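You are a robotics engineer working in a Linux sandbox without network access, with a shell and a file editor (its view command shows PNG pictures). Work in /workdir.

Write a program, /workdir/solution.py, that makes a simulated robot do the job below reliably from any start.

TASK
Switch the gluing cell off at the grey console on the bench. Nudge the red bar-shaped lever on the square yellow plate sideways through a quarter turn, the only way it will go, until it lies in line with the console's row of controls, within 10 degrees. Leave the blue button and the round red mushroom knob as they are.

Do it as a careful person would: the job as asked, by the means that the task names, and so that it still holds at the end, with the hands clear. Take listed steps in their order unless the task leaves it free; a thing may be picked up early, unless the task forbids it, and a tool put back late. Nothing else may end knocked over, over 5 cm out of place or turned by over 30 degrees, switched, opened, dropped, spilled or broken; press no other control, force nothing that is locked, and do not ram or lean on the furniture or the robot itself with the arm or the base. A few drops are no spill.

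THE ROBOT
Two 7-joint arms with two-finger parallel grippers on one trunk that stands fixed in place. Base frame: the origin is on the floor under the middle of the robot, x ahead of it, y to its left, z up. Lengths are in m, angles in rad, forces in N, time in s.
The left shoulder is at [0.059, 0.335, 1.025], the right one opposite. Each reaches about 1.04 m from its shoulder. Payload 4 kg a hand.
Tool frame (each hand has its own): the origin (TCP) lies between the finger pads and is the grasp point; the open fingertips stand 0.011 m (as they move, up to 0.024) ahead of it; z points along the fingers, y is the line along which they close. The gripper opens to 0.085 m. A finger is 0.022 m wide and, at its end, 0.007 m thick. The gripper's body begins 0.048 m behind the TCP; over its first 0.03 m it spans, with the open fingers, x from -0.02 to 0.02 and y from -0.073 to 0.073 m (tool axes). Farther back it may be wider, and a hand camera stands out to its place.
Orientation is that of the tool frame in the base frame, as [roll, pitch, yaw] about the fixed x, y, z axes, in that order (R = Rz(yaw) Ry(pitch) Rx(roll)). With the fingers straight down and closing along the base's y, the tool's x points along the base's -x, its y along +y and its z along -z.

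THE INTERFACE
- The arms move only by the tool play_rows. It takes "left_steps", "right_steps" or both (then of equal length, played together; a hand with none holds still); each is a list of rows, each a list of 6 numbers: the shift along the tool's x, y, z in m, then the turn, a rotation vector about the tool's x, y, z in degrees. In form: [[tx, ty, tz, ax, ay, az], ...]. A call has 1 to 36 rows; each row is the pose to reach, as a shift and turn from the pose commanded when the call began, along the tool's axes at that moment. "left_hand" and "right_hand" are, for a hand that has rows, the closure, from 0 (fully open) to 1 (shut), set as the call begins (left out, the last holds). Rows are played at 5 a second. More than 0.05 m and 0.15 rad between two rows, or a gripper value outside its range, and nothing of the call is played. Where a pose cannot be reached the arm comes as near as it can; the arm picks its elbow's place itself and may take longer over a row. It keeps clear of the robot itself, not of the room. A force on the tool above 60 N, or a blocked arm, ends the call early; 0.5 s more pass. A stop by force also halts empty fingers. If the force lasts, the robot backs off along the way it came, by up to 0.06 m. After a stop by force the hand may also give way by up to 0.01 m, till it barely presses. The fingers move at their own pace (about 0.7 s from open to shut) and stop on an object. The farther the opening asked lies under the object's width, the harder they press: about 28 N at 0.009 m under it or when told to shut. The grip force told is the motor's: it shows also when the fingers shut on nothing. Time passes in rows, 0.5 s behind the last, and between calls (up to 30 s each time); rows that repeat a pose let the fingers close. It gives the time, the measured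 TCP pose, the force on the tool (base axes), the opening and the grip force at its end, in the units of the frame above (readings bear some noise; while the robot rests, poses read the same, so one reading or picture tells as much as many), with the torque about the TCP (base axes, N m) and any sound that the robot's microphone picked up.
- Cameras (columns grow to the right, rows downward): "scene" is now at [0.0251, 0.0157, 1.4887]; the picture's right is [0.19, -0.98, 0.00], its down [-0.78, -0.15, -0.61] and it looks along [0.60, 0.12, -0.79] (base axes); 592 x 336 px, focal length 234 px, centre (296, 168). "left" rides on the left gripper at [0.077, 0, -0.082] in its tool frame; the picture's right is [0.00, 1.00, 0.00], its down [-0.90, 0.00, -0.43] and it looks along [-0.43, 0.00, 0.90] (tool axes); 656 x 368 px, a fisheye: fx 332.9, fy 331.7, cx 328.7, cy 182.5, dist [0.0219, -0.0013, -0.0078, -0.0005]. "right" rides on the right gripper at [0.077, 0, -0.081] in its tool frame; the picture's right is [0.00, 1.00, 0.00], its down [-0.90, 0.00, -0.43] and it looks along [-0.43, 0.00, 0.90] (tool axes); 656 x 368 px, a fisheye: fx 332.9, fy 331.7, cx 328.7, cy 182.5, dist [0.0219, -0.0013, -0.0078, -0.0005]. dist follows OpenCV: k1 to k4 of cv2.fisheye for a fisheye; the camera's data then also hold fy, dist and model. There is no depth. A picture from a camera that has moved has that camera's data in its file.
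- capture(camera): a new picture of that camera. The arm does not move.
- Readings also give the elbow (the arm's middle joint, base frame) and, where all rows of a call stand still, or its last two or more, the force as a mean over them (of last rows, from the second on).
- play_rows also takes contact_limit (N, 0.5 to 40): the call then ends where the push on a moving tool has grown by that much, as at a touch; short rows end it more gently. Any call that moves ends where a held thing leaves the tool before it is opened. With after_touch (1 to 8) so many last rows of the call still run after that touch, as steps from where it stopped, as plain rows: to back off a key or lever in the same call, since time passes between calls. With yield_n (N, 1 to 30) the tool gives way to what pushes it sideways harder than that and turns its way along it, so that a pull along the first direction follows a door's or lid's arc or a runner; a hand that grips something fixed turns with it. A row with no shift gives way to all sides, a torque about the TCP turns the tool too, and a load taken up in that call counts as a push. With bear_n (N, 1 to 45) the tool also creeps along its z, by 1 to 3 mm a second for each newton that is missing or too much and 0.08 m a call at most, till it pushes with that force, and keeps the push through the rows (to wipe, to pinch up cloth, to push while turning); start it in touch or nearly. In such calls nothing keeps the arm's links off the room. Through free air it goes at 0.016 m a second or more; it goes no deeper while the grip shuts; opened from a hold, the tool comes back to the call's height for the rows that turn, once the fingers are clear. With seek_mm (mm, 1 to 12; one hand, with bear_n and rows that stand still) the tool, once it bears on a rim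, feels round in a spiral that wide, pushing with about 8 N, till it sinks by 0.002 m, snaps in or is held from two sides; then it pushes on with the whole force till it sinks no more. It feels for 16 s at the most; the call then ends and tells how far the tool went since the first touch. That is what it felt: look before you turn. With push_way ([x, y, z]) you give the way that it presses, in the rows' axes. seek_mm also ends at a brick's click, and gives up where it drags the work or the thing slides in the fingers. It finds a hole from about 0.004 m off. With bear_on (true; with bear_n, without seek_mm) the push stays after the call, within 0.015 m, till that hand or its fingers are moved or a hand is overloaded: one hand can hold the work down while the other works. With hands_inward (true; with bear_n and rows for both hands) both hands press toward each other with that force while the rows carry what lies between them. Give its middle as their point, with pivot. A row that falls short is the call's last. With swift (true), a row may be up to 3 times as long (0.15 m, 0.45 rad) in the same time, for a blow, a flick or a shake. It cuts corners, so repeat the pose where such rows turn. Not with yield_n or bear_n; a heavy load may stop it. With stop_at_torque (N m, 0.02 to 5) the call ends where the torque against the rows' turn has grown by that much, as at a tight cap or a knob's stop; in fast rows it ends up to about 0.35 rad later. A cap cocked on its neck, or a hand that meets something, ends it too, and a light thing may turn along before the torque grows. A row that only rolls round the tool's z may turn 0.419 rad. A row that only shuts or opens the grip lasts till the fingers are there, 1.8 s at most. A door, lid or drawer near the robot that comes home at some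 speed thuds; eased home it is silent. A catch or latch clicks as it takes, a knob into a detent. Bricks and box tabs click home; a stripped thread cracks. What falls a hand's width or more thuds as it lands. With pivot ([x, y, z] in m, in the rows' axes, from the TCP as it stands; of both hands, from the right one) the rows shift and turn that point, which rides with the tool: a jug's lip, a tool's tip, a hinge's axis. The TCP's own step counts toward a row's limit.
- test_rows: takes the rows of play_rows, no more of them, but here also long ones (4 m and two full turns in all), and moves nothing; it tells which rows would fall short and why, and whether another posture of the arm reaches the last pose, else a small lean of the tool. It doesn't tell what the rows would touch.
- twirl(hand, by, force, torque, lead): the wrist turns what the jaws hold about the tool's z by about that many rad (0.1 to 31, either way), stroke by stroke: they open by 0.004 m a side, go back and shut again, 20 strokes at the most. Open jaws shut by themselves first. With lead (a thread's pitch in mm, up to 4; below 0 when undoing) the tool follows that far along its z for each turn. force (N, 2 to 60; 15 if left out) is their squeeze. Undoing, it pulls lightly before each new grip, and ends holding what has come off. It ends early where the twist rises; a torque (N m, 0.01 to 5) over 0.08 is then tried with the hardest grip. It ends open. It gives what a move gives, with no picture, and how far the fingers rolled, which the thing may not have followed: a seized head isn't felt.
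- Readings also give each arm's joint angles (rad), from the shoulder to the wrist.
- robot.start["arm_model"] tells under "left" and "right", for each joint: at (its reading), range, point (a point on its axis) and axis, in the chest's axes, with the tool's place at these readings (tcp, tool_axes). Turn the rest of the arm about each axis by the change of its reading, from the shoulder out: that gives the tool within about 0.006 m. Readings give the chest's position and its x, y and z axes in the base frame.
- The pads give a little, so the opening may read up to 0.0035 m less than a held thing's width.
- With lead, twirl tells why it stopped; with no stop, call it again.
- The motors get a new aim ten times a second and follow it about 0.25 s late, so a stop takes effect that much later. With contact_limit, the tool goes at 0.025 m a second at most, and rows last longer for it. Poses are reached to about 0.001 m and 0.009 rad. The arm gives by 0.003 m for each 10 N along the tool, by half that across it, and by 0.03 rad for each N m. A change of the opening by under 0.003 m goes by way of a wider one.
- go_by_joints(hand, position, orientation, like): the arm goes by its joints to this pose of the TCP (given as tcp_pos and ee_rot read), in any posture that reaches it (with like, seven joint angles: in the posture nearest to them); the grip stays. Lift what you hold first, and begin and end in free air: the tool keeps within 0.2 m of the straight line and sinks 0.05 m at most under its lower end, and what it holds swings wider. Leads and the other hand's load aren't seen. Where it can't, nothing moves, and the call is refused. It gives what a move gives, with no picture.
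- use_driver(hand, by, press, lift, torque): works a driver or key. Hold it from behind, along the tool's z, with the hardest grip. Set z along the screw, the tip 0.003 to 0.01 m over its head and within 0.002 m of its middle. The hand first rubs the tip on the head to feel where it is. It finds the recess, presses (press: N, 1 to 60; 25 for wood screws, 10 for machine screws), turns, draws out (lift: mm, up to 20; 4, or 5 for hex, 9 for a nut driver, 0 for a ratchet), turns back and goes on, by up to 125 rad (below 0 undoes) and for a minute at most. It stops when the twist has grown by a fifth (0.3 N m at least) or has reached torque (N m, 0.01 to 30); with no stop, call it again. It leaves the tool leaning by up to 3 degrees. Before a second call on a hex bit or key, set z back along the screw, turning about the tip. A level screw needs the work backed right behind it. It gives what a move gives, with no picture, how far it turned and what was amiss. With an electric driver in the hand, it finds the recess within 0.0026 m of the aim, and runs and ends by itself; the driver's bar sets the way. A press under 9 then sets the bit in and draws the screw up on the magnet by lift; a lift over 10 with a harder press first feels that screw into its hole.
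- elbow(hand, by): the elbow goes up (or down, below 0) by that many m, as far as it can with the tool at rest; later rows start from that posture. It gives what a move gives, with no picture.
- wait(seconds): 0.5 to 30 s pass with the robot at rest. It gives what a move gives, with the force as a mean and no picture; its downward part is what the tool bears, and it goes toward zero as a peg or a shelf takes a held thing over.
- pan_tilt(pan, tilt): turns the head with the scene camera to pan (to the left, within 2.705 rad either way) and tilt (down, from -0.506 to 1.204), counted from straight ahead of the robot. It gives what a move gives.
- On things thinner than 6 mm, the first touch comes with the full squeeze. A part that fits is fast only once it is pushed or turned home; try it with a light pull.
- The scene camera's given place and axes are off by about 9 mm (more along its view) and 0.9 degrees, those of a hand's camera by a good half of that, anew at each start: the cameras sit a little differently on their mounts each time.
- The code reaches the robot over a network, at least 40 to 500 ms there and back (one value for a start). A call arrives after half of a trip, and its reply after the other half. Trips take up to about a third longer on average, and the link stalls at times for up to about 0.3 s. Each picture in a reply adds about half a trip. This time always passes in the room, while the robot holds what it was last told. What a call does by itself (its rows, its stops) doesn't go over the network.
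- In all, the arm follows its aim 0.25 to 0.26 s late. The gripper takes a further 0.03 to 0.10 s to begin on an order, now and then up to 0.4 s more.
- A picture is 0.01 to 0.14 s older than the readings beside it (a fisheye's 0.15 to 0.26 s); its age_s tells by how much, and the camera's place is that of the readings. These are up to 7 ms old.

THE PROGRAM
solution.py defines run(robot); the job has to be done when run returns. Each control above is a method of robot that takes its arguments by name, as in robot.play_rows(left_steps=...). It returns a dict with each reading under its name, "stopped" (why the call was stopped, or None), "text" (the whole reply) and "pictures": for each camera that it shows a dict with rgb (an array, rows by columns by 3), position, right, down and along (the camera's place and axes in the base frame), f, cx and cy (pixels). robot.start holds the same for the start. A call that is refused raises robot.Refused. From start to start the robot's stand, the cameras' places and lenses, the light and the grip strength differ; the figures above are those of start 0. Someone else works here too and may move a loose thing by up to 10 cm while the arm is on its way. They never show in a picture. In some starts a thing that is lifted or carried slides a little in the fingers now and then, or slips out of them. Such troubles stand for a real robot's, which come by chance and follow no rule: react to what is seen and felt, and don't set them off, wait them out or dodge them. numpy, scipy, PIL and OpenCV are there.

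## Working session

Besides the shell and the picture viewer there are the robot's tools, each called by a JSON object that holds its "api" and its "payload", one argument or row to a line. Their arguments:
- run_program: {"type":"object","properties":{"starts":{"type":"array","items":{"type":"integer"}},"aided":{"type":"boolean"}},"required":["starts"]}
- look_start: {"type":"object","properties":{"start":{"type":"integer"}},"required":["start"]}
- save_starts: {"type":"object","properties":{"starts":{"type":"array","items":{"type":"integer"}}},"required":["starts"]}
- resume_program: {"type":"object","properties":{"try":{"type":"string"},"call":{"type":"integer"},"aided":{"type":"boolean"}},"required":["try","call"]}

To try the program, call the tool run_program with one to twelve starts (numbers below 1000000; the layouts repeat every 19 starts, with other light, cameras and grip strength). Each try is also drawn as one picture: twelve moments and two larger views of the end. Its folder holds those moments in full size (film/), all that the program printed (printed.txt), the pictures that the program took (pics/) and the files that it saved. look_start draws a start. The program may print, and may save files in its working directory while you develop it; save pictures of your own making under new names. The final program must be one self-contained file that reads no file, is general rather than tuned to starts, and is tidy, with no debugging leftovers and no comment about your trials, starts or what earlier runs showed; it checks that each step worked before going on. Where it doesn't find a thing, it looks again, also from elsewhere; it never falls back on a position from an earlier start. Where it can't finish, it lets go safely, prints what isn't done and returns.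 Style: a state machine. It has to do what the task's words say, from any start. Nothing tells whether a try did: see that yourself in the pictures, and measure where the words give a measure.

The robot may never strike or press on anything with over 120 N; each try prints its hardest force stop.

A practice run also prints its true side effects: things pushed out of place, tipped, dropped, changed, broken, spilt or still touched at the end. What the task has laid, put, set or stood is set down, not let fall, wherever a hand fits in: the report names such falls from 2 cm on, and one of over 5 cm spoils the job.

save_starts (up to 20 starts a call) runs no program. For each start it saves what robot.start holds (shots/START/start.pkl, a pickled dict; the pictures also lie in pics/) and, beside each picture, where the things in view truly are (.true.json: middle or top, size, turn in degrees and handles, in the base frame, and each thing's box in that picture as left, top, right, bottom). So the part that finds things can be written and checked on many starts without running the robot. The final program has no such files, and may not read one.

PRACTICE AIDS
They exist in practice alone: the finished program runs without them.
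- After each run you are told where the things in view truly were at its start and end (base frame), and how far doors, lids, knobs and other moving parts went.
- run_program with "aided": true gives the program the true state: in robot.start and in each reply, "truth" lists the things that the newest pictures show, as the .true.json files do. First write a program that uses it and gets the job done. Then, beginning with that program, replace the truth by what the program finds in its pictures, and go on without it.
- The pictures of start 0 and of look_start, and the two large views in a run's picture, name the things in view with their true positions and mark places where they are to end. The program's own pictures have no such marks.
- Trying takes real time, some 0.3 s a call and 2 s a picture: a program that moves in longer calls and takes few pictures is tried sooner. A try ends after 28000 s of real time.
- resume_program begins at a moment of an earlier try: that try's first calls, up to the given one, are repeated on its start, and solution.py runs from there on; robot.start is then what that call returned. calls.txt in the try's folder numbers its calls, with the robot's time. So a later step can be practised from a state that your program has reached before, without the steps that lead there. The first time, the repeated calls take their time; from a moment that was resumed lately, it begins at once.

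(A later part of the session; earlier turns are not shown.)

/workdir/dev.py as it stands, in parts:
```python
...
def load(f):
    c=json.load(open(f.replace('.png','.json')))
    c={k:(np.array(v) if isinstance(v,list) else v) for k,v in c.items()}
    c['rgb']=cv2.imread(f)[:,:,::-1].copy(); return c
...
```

```bash
cd /workdir; head -22 runs/005_start0/printed.txt; python3 - <<'E'
import cv2,numpy as np,glob
fs=sorted(glob.glob('runs/005_start0/pics/*.png'))[3:]
fs=[fs[i] for i in (0,5,10,15,20,-1)]
ims=[cv2.resize(cv2.imread(f),(656,368)) for f in fs]
while len(ims)%2: ims.append(ims[0]*0)
cv2.imwrite('pics/a.png',np.vstack([np.hstack(ims[i:i+2]) for i in range(0,len(ims),2)]))
E
```

```text
None [0.     0.0001 0.0001] [-0.2, -0.6, -0.1] [-0.02, -0.01, 0.0] [90.0] []
None [-0.0004 -0.0002  0.    ] [-0.1, -0.3, -0.8] [-0.02, -0.01, 0.02] [90.0] []
None [ 0.0002 -0.0001  0.    ] [0.0, -0.2, -0.1] [-0.01, 0.02, 0.02] [90.0] []
stopped in row 22 (left hand): the force on the tool changed by as much as was asked; the commanded pose now lies on the row's line, as far along as the tool got [-0.0003  0.0009  0.0056] [-0.4, 0.0, 0.3] [-0.05, 0.0, 0.0] [90.0] []
clock: 13.6
left_tcp_pos: [0.7976, -0.0109, 0.8899]
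left_ee_rot: [3.14, -0.52, -0.524]
left_ft_force: [-0.4, 0.0, 0.3]
left_ft_torque: [-0.05, 0.0, 0.0]
left_grip_width: 0.0
left_grasp_force: 17.3
left_joint angles: [0.379, 1.021, -0.087, 0.834, 0.019, 0.771, 0.11]
left_elbow: [0.3953, 0.202, 1.2434]
right_tcp_pos: [0.4073, -0.2132, 1.1059]
right_ee_rot: [-3.142, 0.0, 3.142]
right_ft_force: [0.9, -0.1, -0.2]
right_ft_torque: [0.02, 0.0, 0.0]
right_grip_width: 0.0854
right_grasp_force: 0.1
right_joint angles: [-0.609, 0.351, -1.302, 1.504, 0.339, 1.541, 2.454]
right_elbow: [0.1677, -0.4204, 1.4213]
left joints allow a turn about the tool's z of: [3.316, -3.491]
```

View /workdir/pics/a.png

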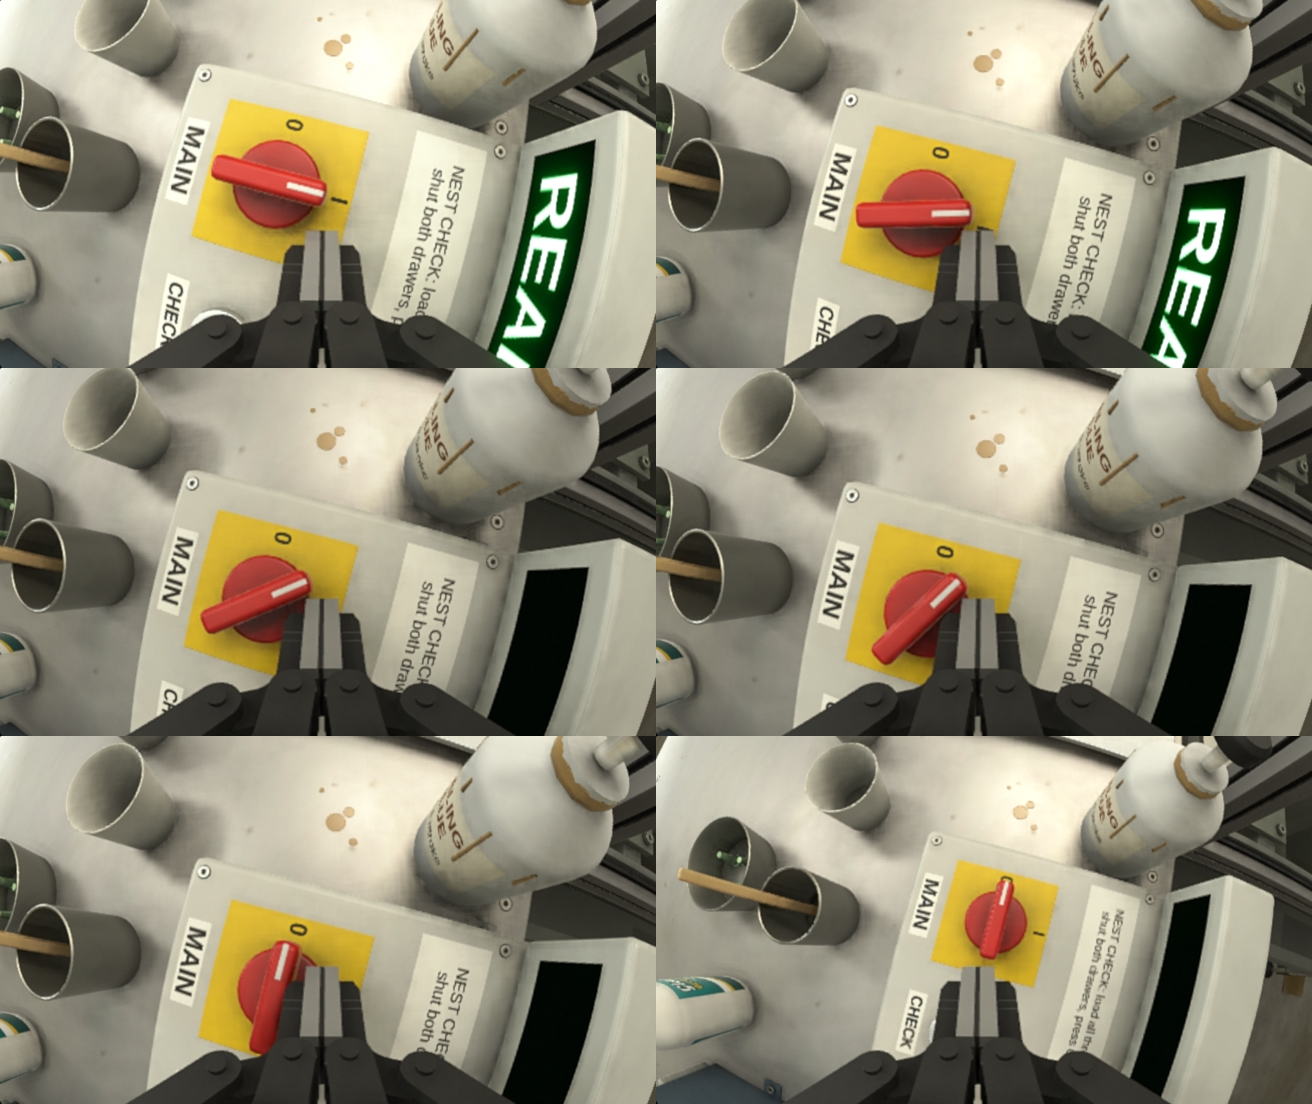

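{"api": "save_starts", "payload": {
  "starts": [100,101,102,103,104,105,106,107,108,109,110,111,112,113,114,115,116,117,118,119]
}}

```text
shots/100: start.pkl, pics/000_scene.true.json, pics/000_right.true.json, pics/000_left.true.json
shots/101: start.pkl, pics/000_scene.true.json, pics/000_right.true.json, pics/000_left.true.json
shots/102: start.pkl, pics/000_scene.true.json, pics/000_right.true.json, pics/000_left.true.json
shots/103: start.pkl, pics/000_scene.true.json, pics/000_right.true.json, pics/000_left.true.json
shots/104: start.pkl, pics/000_scene.true.json, pics/000_right.true.json, pics/000_left.true.json
shots/105: start.pkl, pics/000_scene.true.json, pics/000_right.true.json, pics/000_left.true.json
shots/106: start.pkl, pics/000_scene.true.json, pics/000_right.true.json, pics/000_left.true.json
shots/107: start.pkl, pics/000_scene.true.json, pics/000_right.true.json, pics/000_left.true.json
shots/108: start.pkl, pics/000_scene.true.json, pics/000_right.true.json, pics/000_left.true.json
shots/109: start.pkl, pics/000_scene.true.json, pics/000_right.true.json, pics/000_left.true.json
shots/110: start.pkl, pics/000_scene.true.json, pics/000_right.true.json, pics/000_left.true.json
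shots/111: start.pkl, pics/000_scene.true.json, pics/000_right.true.json, pics/000_left.true.json
shots/112: start.pkl, pics/000_scene.true.json, pics/000_right.true.json, pics/000_left.true.json
shots/113: start.pkl, pics/000_scene.true.json, pics/000_right.true.json, pics/000_left.true.json
shots/114: start.pkl, pics/000_scene.true.json, pics/000_right.true.json, pics/000_left.true.json
shots/115: start.pkl, pics/000_scene.true.json, pics/000_right.true.json, pics/000_left.true.json
shots/116: start.pkl, pics/000_scene.true.json, pics/000_right.true.json, pics/000_left.true.json
shots/117: start.pkl, pics/000_scene.true.json, pics/000_right.true.json, pics/000_left.true.json
shots/118: start.pkl, pics/000_scene.true.json, pics/000_right.true.json, pics/000_left.true.json
shots/119: start.pkl, pics/000_scene.true.json, pics/000_right.true.json, pics/000_left.true.json
```

{"api": "save_starts", "payload": {
  "starts": [120,121,122,123,124,125,126,127,128,129,130,131,132,133,134,135,136,137,138,139]
}}

```text
shots/120: start.pkl, pics/000_scene.true.json, pics/000_right.true.json, pics/000_left.true.json
shots/121: start.pkl, pics/000_scene.true.json, pics/000_right.true.json, pics/000_left.true.json
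shots/122: start.pkl, pics/000_scene.true.json, pics/000_right.true.json, pics/000_left.true.json
shots/123: start.pkl, pics/000_scene.true.json, pics/000_right.true.json, pics/000_left.true.json
shots/124: start.pkl, pics/000_scene.true.json, pics/000_right.true.json, pics/000_left.true.json
shots/125: start.pkl, pics/000_scene.true.json, pics/000_right.true.json, pics/000_left.true.json
shots/126: start.pkl, pics/000_scene.true.json, pics/000_right.true.json, pics/000_left.true.json
shots/127: start.pkl, pics/000_scene.true.json, pics/000_right.true.json, pics/000_left.true.json
shots/128: start.pkl, pics/000_scene.true.json, pics/000_right.true.json, pics/000_left.true.json
shots/129: start.pkl, pics/000_scene.true.json, pics/000_right.true.json, pics/000_left.true.json
shots/130: start.pkl, pics/000_scene.true.json, pics/000_right.true.json, pics/000_left.true.json
shots/131: start.pkl, pics/000_scene.true.json, pics/000_right.true.json, pics/000_left.true.json
shots/132: start.pkl, pics/000_scene.true.json, pics/000_right.true.json, pics/000_left.true.json
shots/133: start.pkl, pics/000_scene.true.json, pics/000_right.true.json, pics/000_left.true.json
shots/134: start.pkl, pics/000_scene.true.json, pics/000_right.true.json, pics/000_left.true.json
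shots/135: start.pkl, pics/000_scene.true.json, pics/000_right.true.json, pics/000_left.true.json
shots/136: start.pkl, pics/000_scene.true.json, pics/000_right.true.json, pics/000_left.true.json
shots/137: start.pkl, pics/000_scene.true.json, pics/000_right.true.json, pics/000_left.true.json
shots/138: start.pkl, pics/000_scene.true.json, pics/000_right.true.json, pics/000_left.true.json
shots/139: start.pkl, pics/000_scene.true.json, pics/000_right.true.json, pics/000_left.true.json
```

```bash
cd /workdir; cp solution.py aided_probe.py; cat > vis.py <<'E'
import cv2
import numpy as np

UP = np.array([0.0, 0.0, 1.0])
PLATE_SIDE = 0.066
BUTTON_SPACING = 0.076


class Picture:
    """A picture with its camera's geometry and white-balanced colour classes."""

    def __init__(self, data):
        self.position = np.array(data["position"], float)
        self.axes = np.column_stack([data["right"], data["down"], data["along"]])
        self.focal = np.array([data["f"], data.get("fy", data["f"])], float)
        self.centre = np.array([data["cx"], data["cy"]], float)
        self.dist = data["dist"] if data.get("model") == "fisheye" else None
        rgb = np.asarray(data["rgb"], np.float32)
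        usable = rgb[(rgb.max(2) > 50) & (rgb.max(2) < 245)]
        if len(usable):
            cast = np.median(usable / usable.mean(1, keepdims=True), axis=0)
            rgb = rgb / np.maximum(cast, 0.5)
        r, g, b = np.moveaxis(rgb, 2, 0)
        level = rgb.max(2) + 20
        self.warmth = (r - b) / level
        self.redness = (r - g) / level
        self.red = (self.redness > 0.3) & (self.warmth > 0.25)
        self.yellow = ((np.minimum(r, g) - b) / level > 0.25) & ~self.red
        self.blue = (self.warmth < -0.27) & (b > g)

    def _stretch(self, angle):
        return 1 + sum(k * angle ** (2 * i + 2) for i, k in enumerate(self.dist))

    def rays(self, pixels):
        """Unit rays, in the base frame, through pixels (column, row)."""
        xy = (np.asarray(pixels, float) - self.centre) / self.focal
        if self.dist is None:
            local = np.concatenate([xy, np.ones_like(xy[..., :1])], -1)
        else:
            angle = radius = np.linalg.norm(xy, axis=-1, keepdims=True) + 1e-9
            for _ in range(8):
                angle = radius / self._stretch(angle)
            local = np.concatenate([xy / radius * np.sin(angle), np.cos(angle)], -1)
        return local / np.linalg.norm(local, axis=-1, keepdims=True) @ self.axes.T

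    def ground(self, pixels):
        """Where pixels fall on the level plane 1 m below the camera, relative to it."""
        rays = self.rays(pixels)
        return rays / np.maximum(-rays[..., 2:], 0.05)


def blobs(mask, least):
    count, labels, stats, _ = cv2.connectedComponentsWithStats(mask.astype(np.uint8))
    for i in range(1, count):
        if stats[i, cv2.CC_STAT_AREA] >= least:
            rows, columns = np.nonzero(labels == i)
            yield np.column_stack([columns, rows])


def find_console(picture):
    """Rough place of the blue button and the direction of the row, or None."""
    warm = cv2.dilate((picture.red | picture.yellow).astype(np.uint8), np.ones((3, 3)))
    controls = []
    for pixels in blobs(warm, 30):
        red = pixels[picture.red[pixels[:, 1], pixels[:, 0]]]
        yellow = pixels[picture.yellow[pixels[:, 1], pixels[:, 0]]]
        if min(len(red), len(yellow)) >= 5:
            hull = cv2.convexHull(picture.ground(yellow)[:, :2].astype(np.float32))
            middle, sides, _ = cv2.minAreaRect(hull)
            controls.append((np.append(middle, -1), np.mean(sides)))
    found = []
    for pixels in blobs(picture.blue, 3):
        button = picture.ground(pixels.mean(0))
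        width = np.sqrt(len(pixels)) * np.linalg.norm(button) ** 1.5 / picture.focal[0]
        beside = []
        for middle, size in controls:
            gap = np.linalg.norm(middle - button)
            if 0.5 < size / gap < 1.2 and 0.08 < width / gap < 0.5:
                beside.append(middle - button)
        if len(beside) == 2 and np.linalg.norm(sum(beside)) < 0.7 * np.linalg.norm(beside[0]):
            step = (beside[0] - beside[1]) / 2
        elif len(beside) == 1:
            step = beside[0]
        else:
            continue
        place = picture.position + button * BUTTON_SPACING / np.linalg.norm(step)
        if 0.3 < place[2] and np.linalg.norm(place[:2]) < 1.3:
            found.append((len(beside), place, np.arctan2(step[1], step[0])))
    return max(found, key=lambda f: f[0]) if found else None
E
cat > t_coarse.py <<'E'
import pickle,json,glob,numpy as np,os,time
from vis import *
np.set_printoptions(precision=3,suppress=True)
for s in sorted(map(int,os.listdir('shots'))):
    st=pickle.load(open(f'shots/{s}/start.pkl','rb'))
    th={}
    for f in glob.glob(f'shots/{s}/pics/*.true.json'):
        for t in json.load(open(f))['things']: th[t['name']]=t
    b=np.array(th['main switch']['centre'])+[-0.047,0.059,-0.005]
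    out=[]
    for c in ('scene','left','right'):
        r=find_console(Picture(st['pictures'][c]))
        out.append('-' if r is None else f"{r[0]} {r[1]-b} {(np.degrees(r[2])+45+90)%180-90:.0f}")
    print(s,th['main switch']['centre'][:2],' | '.join(out))
E
python3 t_coarse.py
```

```text
0 [0.8, -0.013] 2 [-0.013  0.021 -0.007] 2 | 2 [ 0.002 -0.007  0.004] 11 | -
1 [0.694, 0.023] 2 [-0.01  -0.005 -0.009] 3 | - | 1 [-0.005  0.001 -0.004] 16
2 [0.73, -0.013] 2 [-0.007  0.005  0.009] 3 | - | 1 [-0.011 -0.015  0.014] 17
3 [0.8, -0.013] 2 [-0.015  0.009  0.008] 0 | 2 [-0.002 -0.005 -0.002] 1 | -
4 [0.694, 0.023] 2 [-0.02   0.006 -0.01 ] 3 | 2 [-0.01  -0.006  0.006] 1 | 1 [-0.015 -0.016  0.009] 14
5 [0.73, -0.013] 2 [-0.004  0.014  0.011] 2 | 1 [-0.028  0.015  0.032] 9 | -
6 [0.8, -0.013] 2 [-0.016 -0.003  0.017] 2 | 2 [-0.008 -0.001  0.009] 1 | -
7 [0.694, 0.023] 2 [-0.001 -0.001  0.026] 2 | - | -
8 [0.73, -0.013] 2 [-0.026 -0.008  0.005] -1 | 2 [ 0.011 -0.013 -0.015] 2 | 2 [ 0.04   0.036 -0.045] 1
9 [0.8, -0.013] 1 [ 0.084  0.007 -0.057] -13 | 2 [ 0.024 -0.002 -0.02 ] -0 | 1 [-0.028 -0.026  0.011] 14
10 [0.694, 0.023] 2 [-0.002  0.002  0.028] 2 | 2 [-0.01  -0.004  0.009] 1 | 1 [-0.015 -0.015  0.004] 14
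11 [0.73, -0.013] 2 [-0.011  0.001  0.024] 2 | 2 [ 0.011 -0.006 -0.017] 3 | -
12 [0.694, 0.023] 2 [-0.017  0.003  0.028] 2 | - | 1 [-0.002 -0.013  0.007] 14
13 [0.73, -0.013] 2 [-0.01  -0.014  0.031] 2 | 2 [ 0.018 -0.001 -0.016] 2 | -
14 [0.694, 0.023] 2 [ 0.002 -0.001 -0.009] 3 | 2 [ 0.002 -0.003 -0.014] 1 | 1 [-0.02  -0.012  0.022] 15
15 [0.73, -0.013] 2 [ 0.003 -0.011  0.005] 1 | 1 [-0.036  0.024  0.034] 13 | -
16 [0.73, -0.013] 2 [-0.003 -0.019  0.015] 1 | 1 [-0.043  0.016  0.055] 7 | -
17 [0.73, -0.013] 2 [-0.018  0.002  0.012] 1 | 2 [ 0.016  0.005 -0.018] 6 | 1 [-0.01  -0.009  0.007] 15
18 [0.73, -0.013] 2 [-0.006 -0.017 -0.005] 1 | 2 [ 0.007 -0.004 -0.012] 6 | -
100 [0.73, -0.013] 2 [-0.007  0.007  0.024] 1 | - | 1 [-0.     0.015 -0.011] 17
101 [0.8, -0.013] 2 [-0.01  -0.011  0.023] 2 | 2 [ 0.008 -0.008 -0.016] 10 | -
102 [0.694, 0.023] 2 [-0.01   0.013  0.01 ] 3 | 1 [-0.031  0.009  0.04 ] 8 | 1 [-0.025 -0.019  0.014] 12
103 [0.73, -0.013] 2 [-0.003 -0.003  0.02 ] 2 | 2 [ 0.029 -0.01  -0.027] 9 | -
104 [0.8, -0.013] 2 [-0.016  0.008  0.01 ] 2 | 2 [ 0.009 -0.007 -0.01 ] 5 | -
105 [0.694, 0.023] 2 [-0.006  0.002  0.014] 3 | 2 [-0.008  0.002  0.021] -3 | 1 [-0.017 -0.015  0.015] 15
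106 [0.73, -0.013] 2 [-0.032 -0.003  0.026] 2 | - | 1 [-0.007 -0.01  -0.002] 14
107 [0.694, 0.023] 2 [-0.005 -0.002  0.023] 3 | 2 [ 0.015  0.001 -0.02 ] 5 | -
108 [0.73, -0.013] 2 [-0.002 -0.014  0.021] 2 | 2 [ 0.012 -0.01  -0.018] 2 | 1 [-0.015 -0.008  0.023] 17
109 [0.694, 0.023] 2 [-0.006  0.001  0.012] 2 | 2 [-0.014  0.001  0.013] 1 | 1 [-0.017 -0.012  0.014] 13
110 [0.73, -0.013] 2 [-0.021 -0.011  0.025] 1 | - | 1 [-0.02  -0.008  0.007] 14
111 [0.73, -0.013] 2 [-0.002  0.002  0.01 ] 3 | 2 [ 0.011 -0.01  -0.007] 2 | -
112 [0.73, -0.013] 2 [-0.014  0.008  0.013] 2 | 2 [-0.004  0.002  0.008] 1 | -
113 [0.73, -0.013] 2 [-0.008 -0.003  0.021] 2 | - | 1 [-0.015 -0.007  0.014] 14
114 [0.8, -0.013] 2 [-0.029 -0.003  0.01 ] 1 | - | -
115 [0.694, 0.023] 2 [-0.02  -0.008  0.008] 2 | 2 [-0.003 -0.    -0.004] 1 | 2 [ 0.013  0.011 -0.029] 1
116 [0.73, -0.013] 2 [-0.013 -0.002  0.007] 0 | 2 [ 0.003 -0.007 -0.008] 3 | -
117 [0.8, -0.013] 2 [-0.023  0.008  0.048] 1 | 2 [ 0.005  0.002 -0.006] 0 | -
118 [0.694, 0.023] 2 [-0.016 -0.007  0.03 ] 2 | 2 [ 0.024 -0.017 -0.028] 9 | 1 [-0.012 -0.001  0.008] 13
119 [0.73, -0.013] 2 [-0.013 -0.011  0.008] 2 | 2 [ 0.003 -0.009 -0.008] 3 | 1 [-0.005 -0.003 -0.008] 18
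120 [0.8, -0.013] 2 [0.004 0.013 0.005] 1 | 2 [-0.002 -0.003  0.007] 0 | -
121 [0.694, 0.023] 2 [-0.01  -0.004  0.019] 1 | 2 [-0.004 -0.001  0.   ] -0 | 1 [-0.009 -0.019 -0.001] 15
122 [0.73, -0.013] 2 [0.001 0.001 0.005] 1 | 1 [-0.051  0.026  0.05 ] 10 | -
123 [0.8, -0.013] 2 [-0.004  0.011  0.022] 3 | - | 1 [-0.012 -0.002  0.007] 17
124 [0.694, 0.023] 2 [0.001 0.011 0.022] 3 | 2 [-0.005 -0.008  0.011] 2 | 2 [ 0.007  0.004 -0.002] 3
125 [0.73, -0.013] 2 [ 0.001 -0.006  0.012] 4 | 1 [-0.047  0.024  0.051] 10 | 1 [-0.008 -0.007  0.001] 15
126 [0.694, 0.023] 2 [-0.018 -0.011  0.005] 2 | 2 [ 0.014 -0.016 -0.016] 1 | 2 [ 0.034  0.048 -0.045] 1
127 [0.73, -0.013] 2 [0.001 0.002 0.03 ] 2 | 2 [-0.007 -0.003 -0.   ] 0 | 1 [-0.004 -0.009 -0.002] 15
128 [0.694, 0.023] 2 [ 0.008 -0.017 -0.006] 1 | - | 1 [-0.013 -0.017  0.026] 14
129 [0.73, -0.013] 2 [ 0.004 -0.008  0.014] 2 | 1 [-0.052  0.021  0.058] 9 | -
130 [0.73, -0.013] 2 [ 0.004 -0.008  0.021] 2 | - | 1 [-0.008  0.004  0.005] 16
131 [0.73, -0.013] 2 [-0.013 -0.013  0.026] 2 | - | 1 [-0.003 -0.003 -0.002] 15
132 [0.73, -0.013] 2 [-0.01  -0.001  0.007] 1 | 2 [ 0.003 -0.007 -0.003] 8 | 1 [-0.005 -0.012  0.004] 14
133 [0.8, -0.013] 2 [-0.005 -0.001 -0.02 ] 1 | 2 [-0.011 -0.002 -0.004] 1 | -
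134 [0.694, 0.023] 2 [-0.012  0.002  0.   ] 2 | 2 [ 0.002  0.002 -0.004] 7 | 2 [-0.003  0.01  -0.003] 2
135 [0.73, -0.013] 2 [-0.003  0.011 -0.021] 1 | 1 [-0.041  0.01   0.043] 7 | 1 [-0.005 -0.01   0.009] 14
136 [0.8, -0.013] 2 [ 0.011  0.011 -0.022] 0 | 2 [ 0.017 -0.005 -0.024] 9 | 1 [-0.039 -0.023  0.022] 17
137 [0.694, 0.023] 2 [0.014 0.001 0.008] 3 | 2 [-0.001 -0.005  0.001] 1 | 1 [ 0.002  0.013 -0.025] 18
138 [0.73, -0.013] 2 [-0.015  0.003  0.028] 2 | 2 [ 0.005 -0.008 -0.007] 0 | -
139 [0.8, -0.013] 2 [-0.003  0.014  0.009] 1 | 2 [ 0.014  0.001 -0.019] 1 | -
```

```bash
cd /workdir; cat > solution.py <<'E'
"""Switch the gluing cell off: nudge the red lever in line with the row of controls.

FIND     locates the console roughly by its colours
SEARCH   looks again with the head turned and from other places of the hands
APPROACH brings a hand, fingers shut and camera uppermost, over the console
SURVEY   picks out the square plate with the hand's camera
MEASURE  fits the plate's place, and the camera's mounting error, to several views
CHECK    measures the angle between the lever and the row
NUDGE    sweeps one end of the lever round with the fingertips
LEAVE    takes the hand clear
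"""
from collections import namedtuple

import cv2
import numpy as np
from scipy.optimize import least_squares
from scipy.spatial.transform import Rotation
from scipy.stats import theilslopes

UP = np.array([0.0, 0.0, 1.0])
QUARTER = np.pi / 2

# The console's parts (m); heights count from the yellow plate.
PLATE_SIDE = 0.066
BUTTON_SPACING = 0.076
HUB_RADIUS, HUB_HEIGHT = 0.019, 0.005
BAR_HALF_LENGTH, BAR_HALF_WIDTH, BAR_HEIGHT = 0.022, 0.005, 0.028

# The corner of the shut fingertips that does the pushing, in the tool frame (m).
TIP_CORNER = np.array([0.011, 0.007, 0.024])

TILT = np.radians(30)        # lean of the fingers away from the robot
SKEW = np.radians(20)        # heading off the row, so the bar's tail clears the fingers
OVERRUN = np.radians(8)      # sweep past the row, to take up the arm's give
IN_LINE = np.radians(5)
PUSH_RADIUS, PUSH_HEIGHT, PUSH_GAP, HOVER = 0.015, 0.021, 0.009, 0.04
TRAVEL_HEIGHT = 0.26         # of the TCP over the console
TOUCH_LIMIT, PUSH_LIMIT = 6.0, 12.0

# Views as (tilt, roll about the fingers, distance of the plate ahead of the TCP).
SURVEY_VIEWS = [(30, 0, 0.24), (30, 0, 0.30), (45, 0, 0.30), (30, 35, 0.28), (30, -35, 0.28)]
MEASURE_VIEWS = [(45, 0, 0.19), (30, 35, 0.15), (30, -35, 0.15), (20, 0, 0.13)]
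CHECK_VIEWS = [(20, 0, 0.13), (20, 20, 0.15), (30, -20, 0.15)]
HEAD_VIEWS = [(0.0, 0.9), (0.8, 0.8), (-0.8, 0.8), (0.0, 0.5)]

Console = namedtuple("Console", "controls_seen place row")
Plate = namedtuple("Plate", "centre row camera_shift camera_turn")


class Trouble(Exception):
    """A step did not work out."""


def level(angle):
    return np.array([np.cos(angle), np.sin(angle), 0.0])


def bearing(vector):
    return np.arctan2(vector[1], vector[0])


def wrap(angle, period):
    return (angle + period / 2) % period - period / 2


def turn(rotation_vector):
    return Rotation.from_rotvec(rotation_vector).as_matrix()


def tool_axes(heading, tilt, roll=0.0):
    """Fingers down and leaning toward the heading, with the camera on their upper side."""
    x = level(heading) * np.cos(tilt) + UP * np.sin(tilt)
    z = level(heading) * np.sin(tilt) - UP * np.cos(tilt)
    return np.column_stack([x, np.cross(z, x), z]) @ turn(UP * roll)


# ---------------------------------------------------------------- seeing

class Picture:
    """A picture with its camera's geometry and its white-balanced colour classes."""

    def __init__(self, data):
        self.position = np.array(data["position"], float)
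        self.axes = np.column_stack([data["right"], data["down"], data["along"]])
        self.focal = np.array([data["f"], data.get("fy", data["f"])], float)
        self.centre = np.array([data["cx"], data["cy"]], float)
        self.dist = data["dist"] if data.get("model") == "fisheye" else None
        rgb = np.asarray(data["rgb"], np.float32)
        usable = rgb[(rgb.max(2) > 50) & (rgb.max(2) < 245)]
        if len(usable):
            cast = np.median(usable / usable.mean(1, keepdims=True), axis=0)
            rgb = rgb / np.maximum(cast, 0.5)
        r, g, b = np.moveaxis(rgb, 2, 0)
        brightness = rgb.max(2) + 20
        self.yellowness = np.minimum(r, g) - b
        self.red = (r - g > 0.3 * brightness) & (r - b > 0.25 * brightness)
        self.yellow = (self.yellowness > 0.25 * brightness) & ~self.red
        self.blue = (b - r > 0.27 * brightness) & (b > g)

    def stretch(self, angle):
        return 1 + sum(k * angle ** (2 * i + 2) for i, k in enumerate(self.dist))

    def ground(self, pixels):
        """Where pixels fall on the level plane 1 m under the camera, as seen from it."""
        xy = (np.asarray(pixels, float) - self.centre) / self.focal
        if self.dist is not None:
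            angle = radius = np.linalg.norm(xy, axis=-1, keepdims=True) + 1e-9
            for _ in range(8):
                angle = radius / self.stretch(angle)
            xy = xy * np.tan(angle) / radius
        rays = np.concatenate([xy, np.ones_like(xy[..., :1])], -1) @ self.axes.T
        return rays / np.maximum(-rays[..., 2:], 0.05)

    def sample(self, layer, rays):
        """A layer's values along a grid of rays given in the base frame."""
        local = rays @ self.axes
        xy = local[..., :2] / local[..., 2:]
        if self.dist is not None:
            radius = np.linalg.norm(xy, axis=-1, keepdims=True) + 1e-9
            angle = np.arctan(radius)
            xy = xy * angle * self.stretch(angle) / radius
        pixels = (xy * self.focal + self.centre).astype(np.float32)
        return cv2.remap(layer.astype(np.float32), pixels, None, cv2.INTER_LINEAR)


def blobs(mask, least):
    count, labels, stats, _ = cv2.connectedComponentsWithStats(mask.astype(np.uint8))
    for i in range(1, count):
        if stats[i, cv2.CC_STAT_AREA] >= least:
            rows, columns = np.nonzero(labels == i)
            yield np.column_stack([columns, rows])


def red_on_yellow(picture, least):
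    """For each red thing on a yellow ground: the yellow's level outline and the red's middle."""
    warm = cv2.dilate((picture.red | picture.yellow).astype(np.uint8), np.ones((3, 3)))
    for pixels in blobs(warm, 6 * least):
        red = pixels[picture.red[pixels[:, 1], pixels[:, 0]]]
        yellow = pixels[picture.yellow[pixels[:, 1], pixels[:, 0]]]
        if min(len(red), len(yellow)) >= least:
            outline = cv2.convexHull(picture.ground(yellow)[:, :2].astype(np.float32))
            yield outline, picture.ground(red.mean(0))[:2]


def find_consoles(picture):
    """Blue buttons with a red-on-yellow control on one or both sides, placed by their spacing."""
    controls = [cv2.minAreaRect(outline) for outline, _ in red_on_yellow(picture, 5)]
    for pixels in blobs(picture.blue, 3):
        button = picture.ground(pixels.mean(0))
        width = np.sqrt(len(pixels)) * np.linalg.norm(button) ** 1.5 / picture.focal[0]
        beside = []
        for middle, sides, _ in controls:
            offset = middle - button[:2]
            gap = np.linalg.norm(offset)
            if 0.5 * gap < np.mean(sides) < 1.2 * gap and 0.08 * gap < width < 0.5 * gap:
                beside.append(offset)
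        if len(beside) == 2 and np.linalg.norm(sum(beside)) < 0.7 * np.linalg.norm(beside[0]):
            step = (beside[0] - beside[1]) / 2
        elif len(beside) == 1:
            step = beside[0]
        else:
            continue
        place = picture.position + button * BUTTON_SPACING / np.linalg.norm(step)
        if place[2] > 0.3 and np.linalg.norm(place[:2]) < 1.3:
            yield Console(len(beside), place, bearing(step))


def best_console(pictures):
    """The most complete sighting, and of those the one that agrees best with the others."""
    found = [console for picture in pictures for console in find_consoles(picture)]

    def merit(console):
        return console.controls_seen, -sum(np.linalg.norm(console.place - c.place) for c in found)

    return max(found, key=merit, default=None)


def plate_edge(picture, middle, side, direction):
    """One edge of the plate to a fraction of a pixel, as normal and offset on the level plane."""
    out, along = level(direction), level(direction + QUARTER)
    steps = np.linspace(-0.38, 0.38, 25) * side
    depths = np.linspace(0.43, 0.57, 29) * side
    rays = middle + steps[:, None, None] * along + depths[:, None] * out
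    profiles = picture.sample(picture.yellowness, rays)
    inside, outside = profiles[:, :5].mean(1), profiles[:, -5:].mean(1)
    contrast = inside - outside
    good = contrast > max(20, 0.75 * np.percentile(contrast, 80))
    if good.sum() < 10:
        return None
    share = (profiles[good].mean(1) - outside[good]) / contrast[good]
    crossing = depths[0] + share * (depths[-1] - depths[0])
    slope, offset = theilslopes(crossing, steps[good], method="joint")[:2]
    normal = (out - slope * along)[:2]
    return normal, offset + normal @ middle[:2]


def find_plate(picture, row):
    """Rays through the square plate's corners, anticlockwise from the row, or None."""
    for outline, red_middle in red_on_yellow(picture, 100):
        middle, sides, degrees = cv2.minAreaRect(outline)
        side = np.mean(sides)
        square = min(sides) > 0.85 * max(sides) and cv2.contourArea(outline) > 0.88 * side ** 2
        if not square or np.linalg.norm(red_middle - middle) > 0.3 * side:
            continue
        first = row + wrap(np.radians(degrees) - row, QUARTER)
        edges = [plate_edge(picture, np.append(middle, -1), side, first + i * QUARTER)
                 for i in range(4)]
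        if all(edges):
            return np.array([np.append(np.linalg.solve([a[0], b[0]], [a[1], b[1]]), -1)
                             for a, b in zip(edges, edges[1:] + edges[:1])])
    return None


def plate_by_size(picture, corners):
    """The plate's place from one view, going by how large it looks."""
    side = np.linalg.norm(corners - np.roll(corners, 1, 0), axis=1).mean()
    centre = picture.position + corners.mean(0) * PLATE_SIDE / side
    row = bearing(corners[0] + corners[3] - corners[1] - corners[2])
    return Plate(centre, row, np.zeros(3), np.zeros(3))


def fit_plate(sightings, guess):
    """The plate and the camera's mounting error that explain all views, and the miss in pixels."""
    def unit(vectors):
        return vectors / np.linalg.norm(vectors, axis=1, keepdims=True)

    def misses(x):
        centre, row, side, shift, twist = x[:3], x[3], x[4], x[5:8], x[8:]
        corners = centre + side / np.sqrt(2) * np.array(
            [level(row + (i + 0.5) * QUARTER) for i in range(4)])
        return np.ravel([
            picture.focal[0] * (unit(((corners - picture.position) @ picture.axes - shift)
                                     @ turn(twist)) - unit(rays @ picture.axes))
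            for picture, rays in sightings])

    def cost(x):
        expected = [(x[4] - PLATE_SIDE) / 0.002, *x[5:8] / 0.004, *x[8:] / 0.007]
        return np.concatenate([misses(x) / 0.3, expected])

    start = np.array([*guess.centre, guess.row, PLATE_SIDE, *np.zeros(6)])
    x = least_squares(cost, start, x_scale=0.01).x
    return Plate(x[:3], x[3], x[5:8], x[8:]), np.abs(misses(x)).max()


def lever_angle(picture, plate):
    """The bar's angle from the row, by matching its outline to the red, or None."""
    pitch, half = 0.00025, 180
    eye = picture.position + picture.axes @ plate.camera_shift - plate.centre
    grid = np.arange(-half, half + 1) * pitch
    points = np.stack([*np.meshgrid(grid, grid), np.zeros((len(grid), len(grid)))], -1)
    untwist = picture.axes @ turn(plate.camera_turn) @ picture.axes.T
    red = picture.sample(picture.red, (points - eye) @ untwist)
    red = cv2.morphologyEx(red, cv2.MORPH_CLOSE, np.ones((15, 15))) > 0.5

    def silhouette(footprint, heights):
        solid = np.array([point + UP * height for point in footprint for height in heights])
        flat = eye + (solid - eye) * eye[2] / (eye[2] - solid[:, 2:])
        outline = cv2.convexHull(np.round(flat[:, :2] / pitch + half).astype(np.int32))
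        return cv2.fillConvexPoly(np.zeros(red.shape, np.uint8), outline, 1) > 0

    hub = silhouette([HUB_RADIUS * level(a) for a in np.linspace(0, 2 * np.pi, 40)],
                     (0, HUB_HEIGHT))

    def overlap(angle):
        along, across = level(plate.row + angle), level(plate.row + angle + QUARTER)
        footprint = [i * BAR_HALF_LENGTH * along + j * BAR_HALF_WIDTH * across
                     for i in (-1, 1) for j in (-1, 1)]
        lever = hub | silhouette(footprint, (HUB_HEIGHT, BAR_HEIGHT))
        return (lever & red).sum() / (lever | red).sum()

    angles = np.radians(np.arange(-90, 90))
    overlaps = np.array([overlap(angle) for angle in angles])
    if overlaps.max() < 0.8 or overlaps.max() - np.median(overlaps) < 0.06:
        return None
    return angles[overlaps.argmax()]


# ---------------------------------------------------------------- moving

class Arm:
    """One arm, moved to poses in the base frame with a guard on the force."""

    def __init__(self, robot, name):
        self.robot, self.name, self.readings = robot, name, robot.start
        self.model = robot.start["arm_model"][name]
        self.aim = self.home = self.pose()

    def pose(self):
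        return (np.array(self.readings[self.name + "_tcp_pos"]),
                Rotation.from_euler("xyz", self.readings[self.name + "_ee_rot"]).as_matrix())

    def shoulder(self):
        start = self.robot.start
        return start["chest position"] + np.dot(self.model["point"][1], start["chest axes"])

    def look(self):
        return Picture(self.robot.capture(camera=self.name)["pictures"][self.name])

    def follow(self, poses, limit, closure=None):
        """Play the poses; False if a touch or a block ends the move early."""
        for first in range(0, len(poses), 34):
            part = poses[first:first + 34]
            position, axes = self.aim
            rows = [[*(axes.T @ (p - position)).tolist(),
                     *Rotation.from_matrix(axes.T @ a).as_rotvec(degrees=True).tolist()]
                    for p, a in part]
            order = {self.name + "_steps": rows + rows[-1:] * 2, "contact_limit": limit}
            if closure is not None:
                order[self.name + "_hand"] = closure
            self.readings = self.robot.play_rows(**order)
            if self.readings["stopped"]:
                self.aim = self.pose()
                return False
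            self.aim = part[-1]
        return True

    def go(self, position, axes, step=0.02, limit=TOUCH_LIMIT, closure=None):
        """Move in a straight line, and make sure that the hand got there."""
        from_position, from_axes = self.aim
        shift = position - from_position
        spin = Rotation.from_matrix(from_axes.T @ axes).as_rotvec()
        count = 1 + int(max(np.linalg.norm(shift) / step, np.linalg.norm(spin) / 0.1))
        poses = [(from_position + shift * i / count, from_axes @ turn(spin * i / count))
                 for i in range(1, count + 1)]
        if not self.follow(poses, limit, closure):
            raise Trouble("the hand was stopped on its way: " + self.readings["stopped"])
        miss = np.linalg.norm(self.pose()[0] - position)
        if miss > 0.002:
            self.aim = self.pose()
        if miss > 0.01:
            raise Trouble("the hand fell short of its goal")

    def shift(self, offset, **options):
        self.go(self.aim[0] + offset, self.aim[1], **options)

    def face(self, heading):
        """Roll the hand to a heading, the way round that keeps the wrist off its stops."""
        position, axes = self.aim
        wanted = axes.T @ level(heading)
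        sense = np.sign(np.dot(self.model["axis"][6], self.model["tool_axes"][2]))
        wrist = self.readings[self.name + "_joint angles"][6]
        roll = sense * (wrap(wrist + sense * bearing(wanted), 2 * np.pi) - wrist)
        count = 1 + int(abs(roll) / 0.12)
        poses = [(position, axes @ turn(UP * roll * i / count)) for i in range(1, count + 1)]
        if not self.follow(poses, TOUCH_LIMIT, closure=1):
            raise Trouble("the hand was stopped while it rolled")


# ---------------------------------------------------------------- the job

class Job:
    """The state machine: each state is a method that returns the next one."""

    def __init__(self, robot):
        self.robot = robot
        self.arms = [Arm(robot, "left"), Arm(robot, "right")]
        self.arm = self.console = self.plate = self.row = None
        self.sense = 1               # anticlockwise from above, the usual way to off
        self.left_to_turn = None
        self.searches = self.nudges = self.troubles = 0
        self.done, self.problem = False, None

    def run(self):
        state = self.find
        while state:
            try:
                state = state()
            except (Trouble, self.robot.Refused) as trouble:
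                self.troubles += 1
                self.problem = str(trouble)
                print(f"{state.__name__}: {trouble}")
                state = None if state == self.leave else self.recover
        if self.done:
            print("Done: the lever lies in line with the row of controls.")
        else:
            print(f"Not done: the lever is not seen to be switched off ({self.problem}).")

    def view(self, target, tilt, roll, distance):
        """A picture of the target, which then shows just beyond the fingertips."""
        axes = tool_axes(self.row + SKEW * self.side, np.radians(tilt), np.radians(roll))
        self.arm.go(target - axes @ [0.06 - 0.23 * distance, 0, distance], axes)
        return self.arm.look()

    def find(self):
        self.console = best_console(map(Picture, self.robot.start["pictures"].values()))
        return self.approach if self.console else self.search

    def search(self):
        if self.searches == 3:
            self.problem = "the console was not found"
            return self.leave
        self.searches += 1
        pictures = []
        for arm in self.arms:
            if self.searches > 1:
                position, axes = arm.aim
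                arm.go(position + [-0.04, 0, 0.05], turn([0, -0.2, 0]) @ axes)
            pictures.append(arm.look())
        for pan, tilt in HEAD_VIEWS:
            self.robot.pan_tilt(pan=pan, tilt=tilt)
            self.robot.wait(seconds=0.5)
            pictures.append(Picture(self.robot.capture(camera="scene")["pictures"]["scene"]))
        self.console = best_console(pictures)
        return self.approach if self.console else self.search

    def approach(self):
        """The row is the console's free lane, so take the arm that comes most nearly along it."""
        def off_row(arm):
            return wrap(bearing(self.console.place - arm.shoulder()) - self.console.row, np.pi)

        self.arm = self.arm or min(self.arms, key=lambda arm: abs(off_row(arm)))
        self.row = bearing(self.console.place - self.arm.shoulder()) - off_row(self.arm)
        self.side = 1 if off_row(self.arm) >= 0 else -1
        self.rise()
        self.arm.face(self.row + SKEW * self.side)
        return self.survey

    def survey(self):
        for view in SURVEY_VIEWS:
            picture = self.view(self.console.place, *view)
            corners = find_plate(picture, self.row)
            if corners is not None:
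                self.plate = plate_by_size(picture, corners)
                self.row = self.plate.row
                self.sightings = [(picture, corners)]
                return self.measure
        self.rise()
        return self.search

    def measure(self):
        for view in MEASURE_VIEWS:
            picture = self.view(self.plate.centre, *view)
            corners = find_plate(picture, self.row)
            if corners is not None:
                self.sightings.append((picture, corners))
        if len(self.sightings) < 4:
            raise Trouble("too few views show the plate")
        self.plate, miss = fit_plate(self.sightings, self.plate)
        print("DEV", self.plate, miss, len(self.sightings))
        if miss > 2.5:
            raise Trouble("the views of the plate disagree")
        self.row = self.plate.row
        return self.check

    def check(self):
        for view in CHECK_VIEWS:
            angle = lever_angle(self.view(self.plate.centre, *view), self.plate)
            if angle is not None:
                break
        else:
            raise Trouble("the lever's angle cannot be read")
        print(f"The lever stands {abs(np.degrees(angle)):.0f} degrees from the row.")
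        if abs(angle) <= IN_LINE:
            self.done = True
            return self.leave
        if self.nudges == 5:
            self.problem = "the lever does not follow a light push"
            return self.leave
        if abs(angle) < QUARTER - np.radians(10):
            self.sense = -np.sign(angle)
        elif self.nudges:
            self.sense = -self.sense
        self.left_to_turn = -self.sense * angle % np.pi
        return self.nudge

    def nudge(self):
        self.nudges += 1
        axes = tool_axes(self.row + self.sense * SKEW, TILT)
        corner = axes @ (TIP_CORNER * [1, -self.sense, 1])

        def beside_bar(to_turn, gap=0.0):
            angle = self.row - self.sense * to_turn
            return (self.plate.centre + UP * PUSH_HEIGHT + PUSH_RADIUS * level(angle) - corner
                    - (BAR_HALF_WIDTH + gap) * level(angle + self.sense * QUARTER))

        start = beside_bar(self.left_to_turn, PUSH_GAP)
        self.arm.go(start + UP * HOVER, axes)
        self.arm.go(start, axes, step=0.002)
        path = [beside_bar(self.left_to_turn, gap) for gap in np.arange(PUSH_GAP, 0, -0.0015)]
        count = 2 + int((self.left_to_turn + OVERRUN) / np.radians(4.5))
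        path += [beside_bar(a) for a in np.linspace(self.left_to_turn, -OVERRUN, count)]
        self.arm.follow([(position, axes) for position in path], PUSH_LIMIT)
        print("DEV", self.arm.readings["stopped"], self.arm.readings["left_ft_force"], self.arm.pose()[0]-path[-1], self.arm.readings["clock"], "click" in self.arm.readings["text"])
        self.arm.shift(-0.012 * level(self.row + self.sense * QUARTER / 2),
                       step=0.003, limit=PUSH_LIMIT)
        self.arm.shift(UP * HOVER)
        return self.check

    def rise(self):
        height = self.console.place[2] + TRAVEL_HEIGHT - self.arm.aim[0][2]
        if height > 0.005:
            self.arm.shift(UP * height, limit=PUSH_LIMIT)

    def recover(self):
        if self.troubles > 3:
            return self.leave
        if self.arm is None:
            return self.search
        self.arm.shift(-0.08 * self.arm.aim[1][:, 2], limit=PUSH_LIMIT)
        return self.approach

    def leave(self):
        if self.arm is not None:
            self.arm.shift(-0.08 * self.arm.aim[1][:, 2], limit=PUSH_LIMIT)
            self.rise()
        return None


def run(robot):
    Job(robot).run()
E
python3 - <<'E'
import time
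from dev import load
import solution as S, numpy as np
sg=[]
for n in ('010','013','017','020','023','030'):
    t=time.time()
    p=S.Picture(load(f'runs/004_start0/pics/{n}_left.png'))
    c=S.find_plate(p,-0.7)
    if c is not None:
        pl=S.plate_by_size(p,c);sg.append((p,c))
        a=S.lever_angle(p,pl)
        print(n,pl.centre,np.degrees(pl.row),a and np.degrees(a),time.time()-t)
    else: print(n,None)
print(S.fit_plate(sg,pl))
E
```

```text
010 [ 0.8019 -0.01    0.84  ] -44.88532095762106 -89.0 0.3024280071258545
013 [ 0.8007 -0.0095  0.8385] -44.739010023191476 -90.0 0.23952937126159668
017 [ 0.8015 -0.0104  0.8402] -44.82329405508796 -88.0 0.24423742294311523
020 None
023 None
030 [ 0.8014 -0.0098  0.8395] -44.833629949156474 -87.0 0.24525833129882812
(Plate(centre=array([ 0.7972, -0.0148,  0.8358]), row=np.float64(-0.7837307579384885), camera_shift=array([0.0052, 0.0001, 0.003 ]), camera_turn=array([-0.0033,  0.0052,  0.001 ])), np.float64(1.455061907623321))
```

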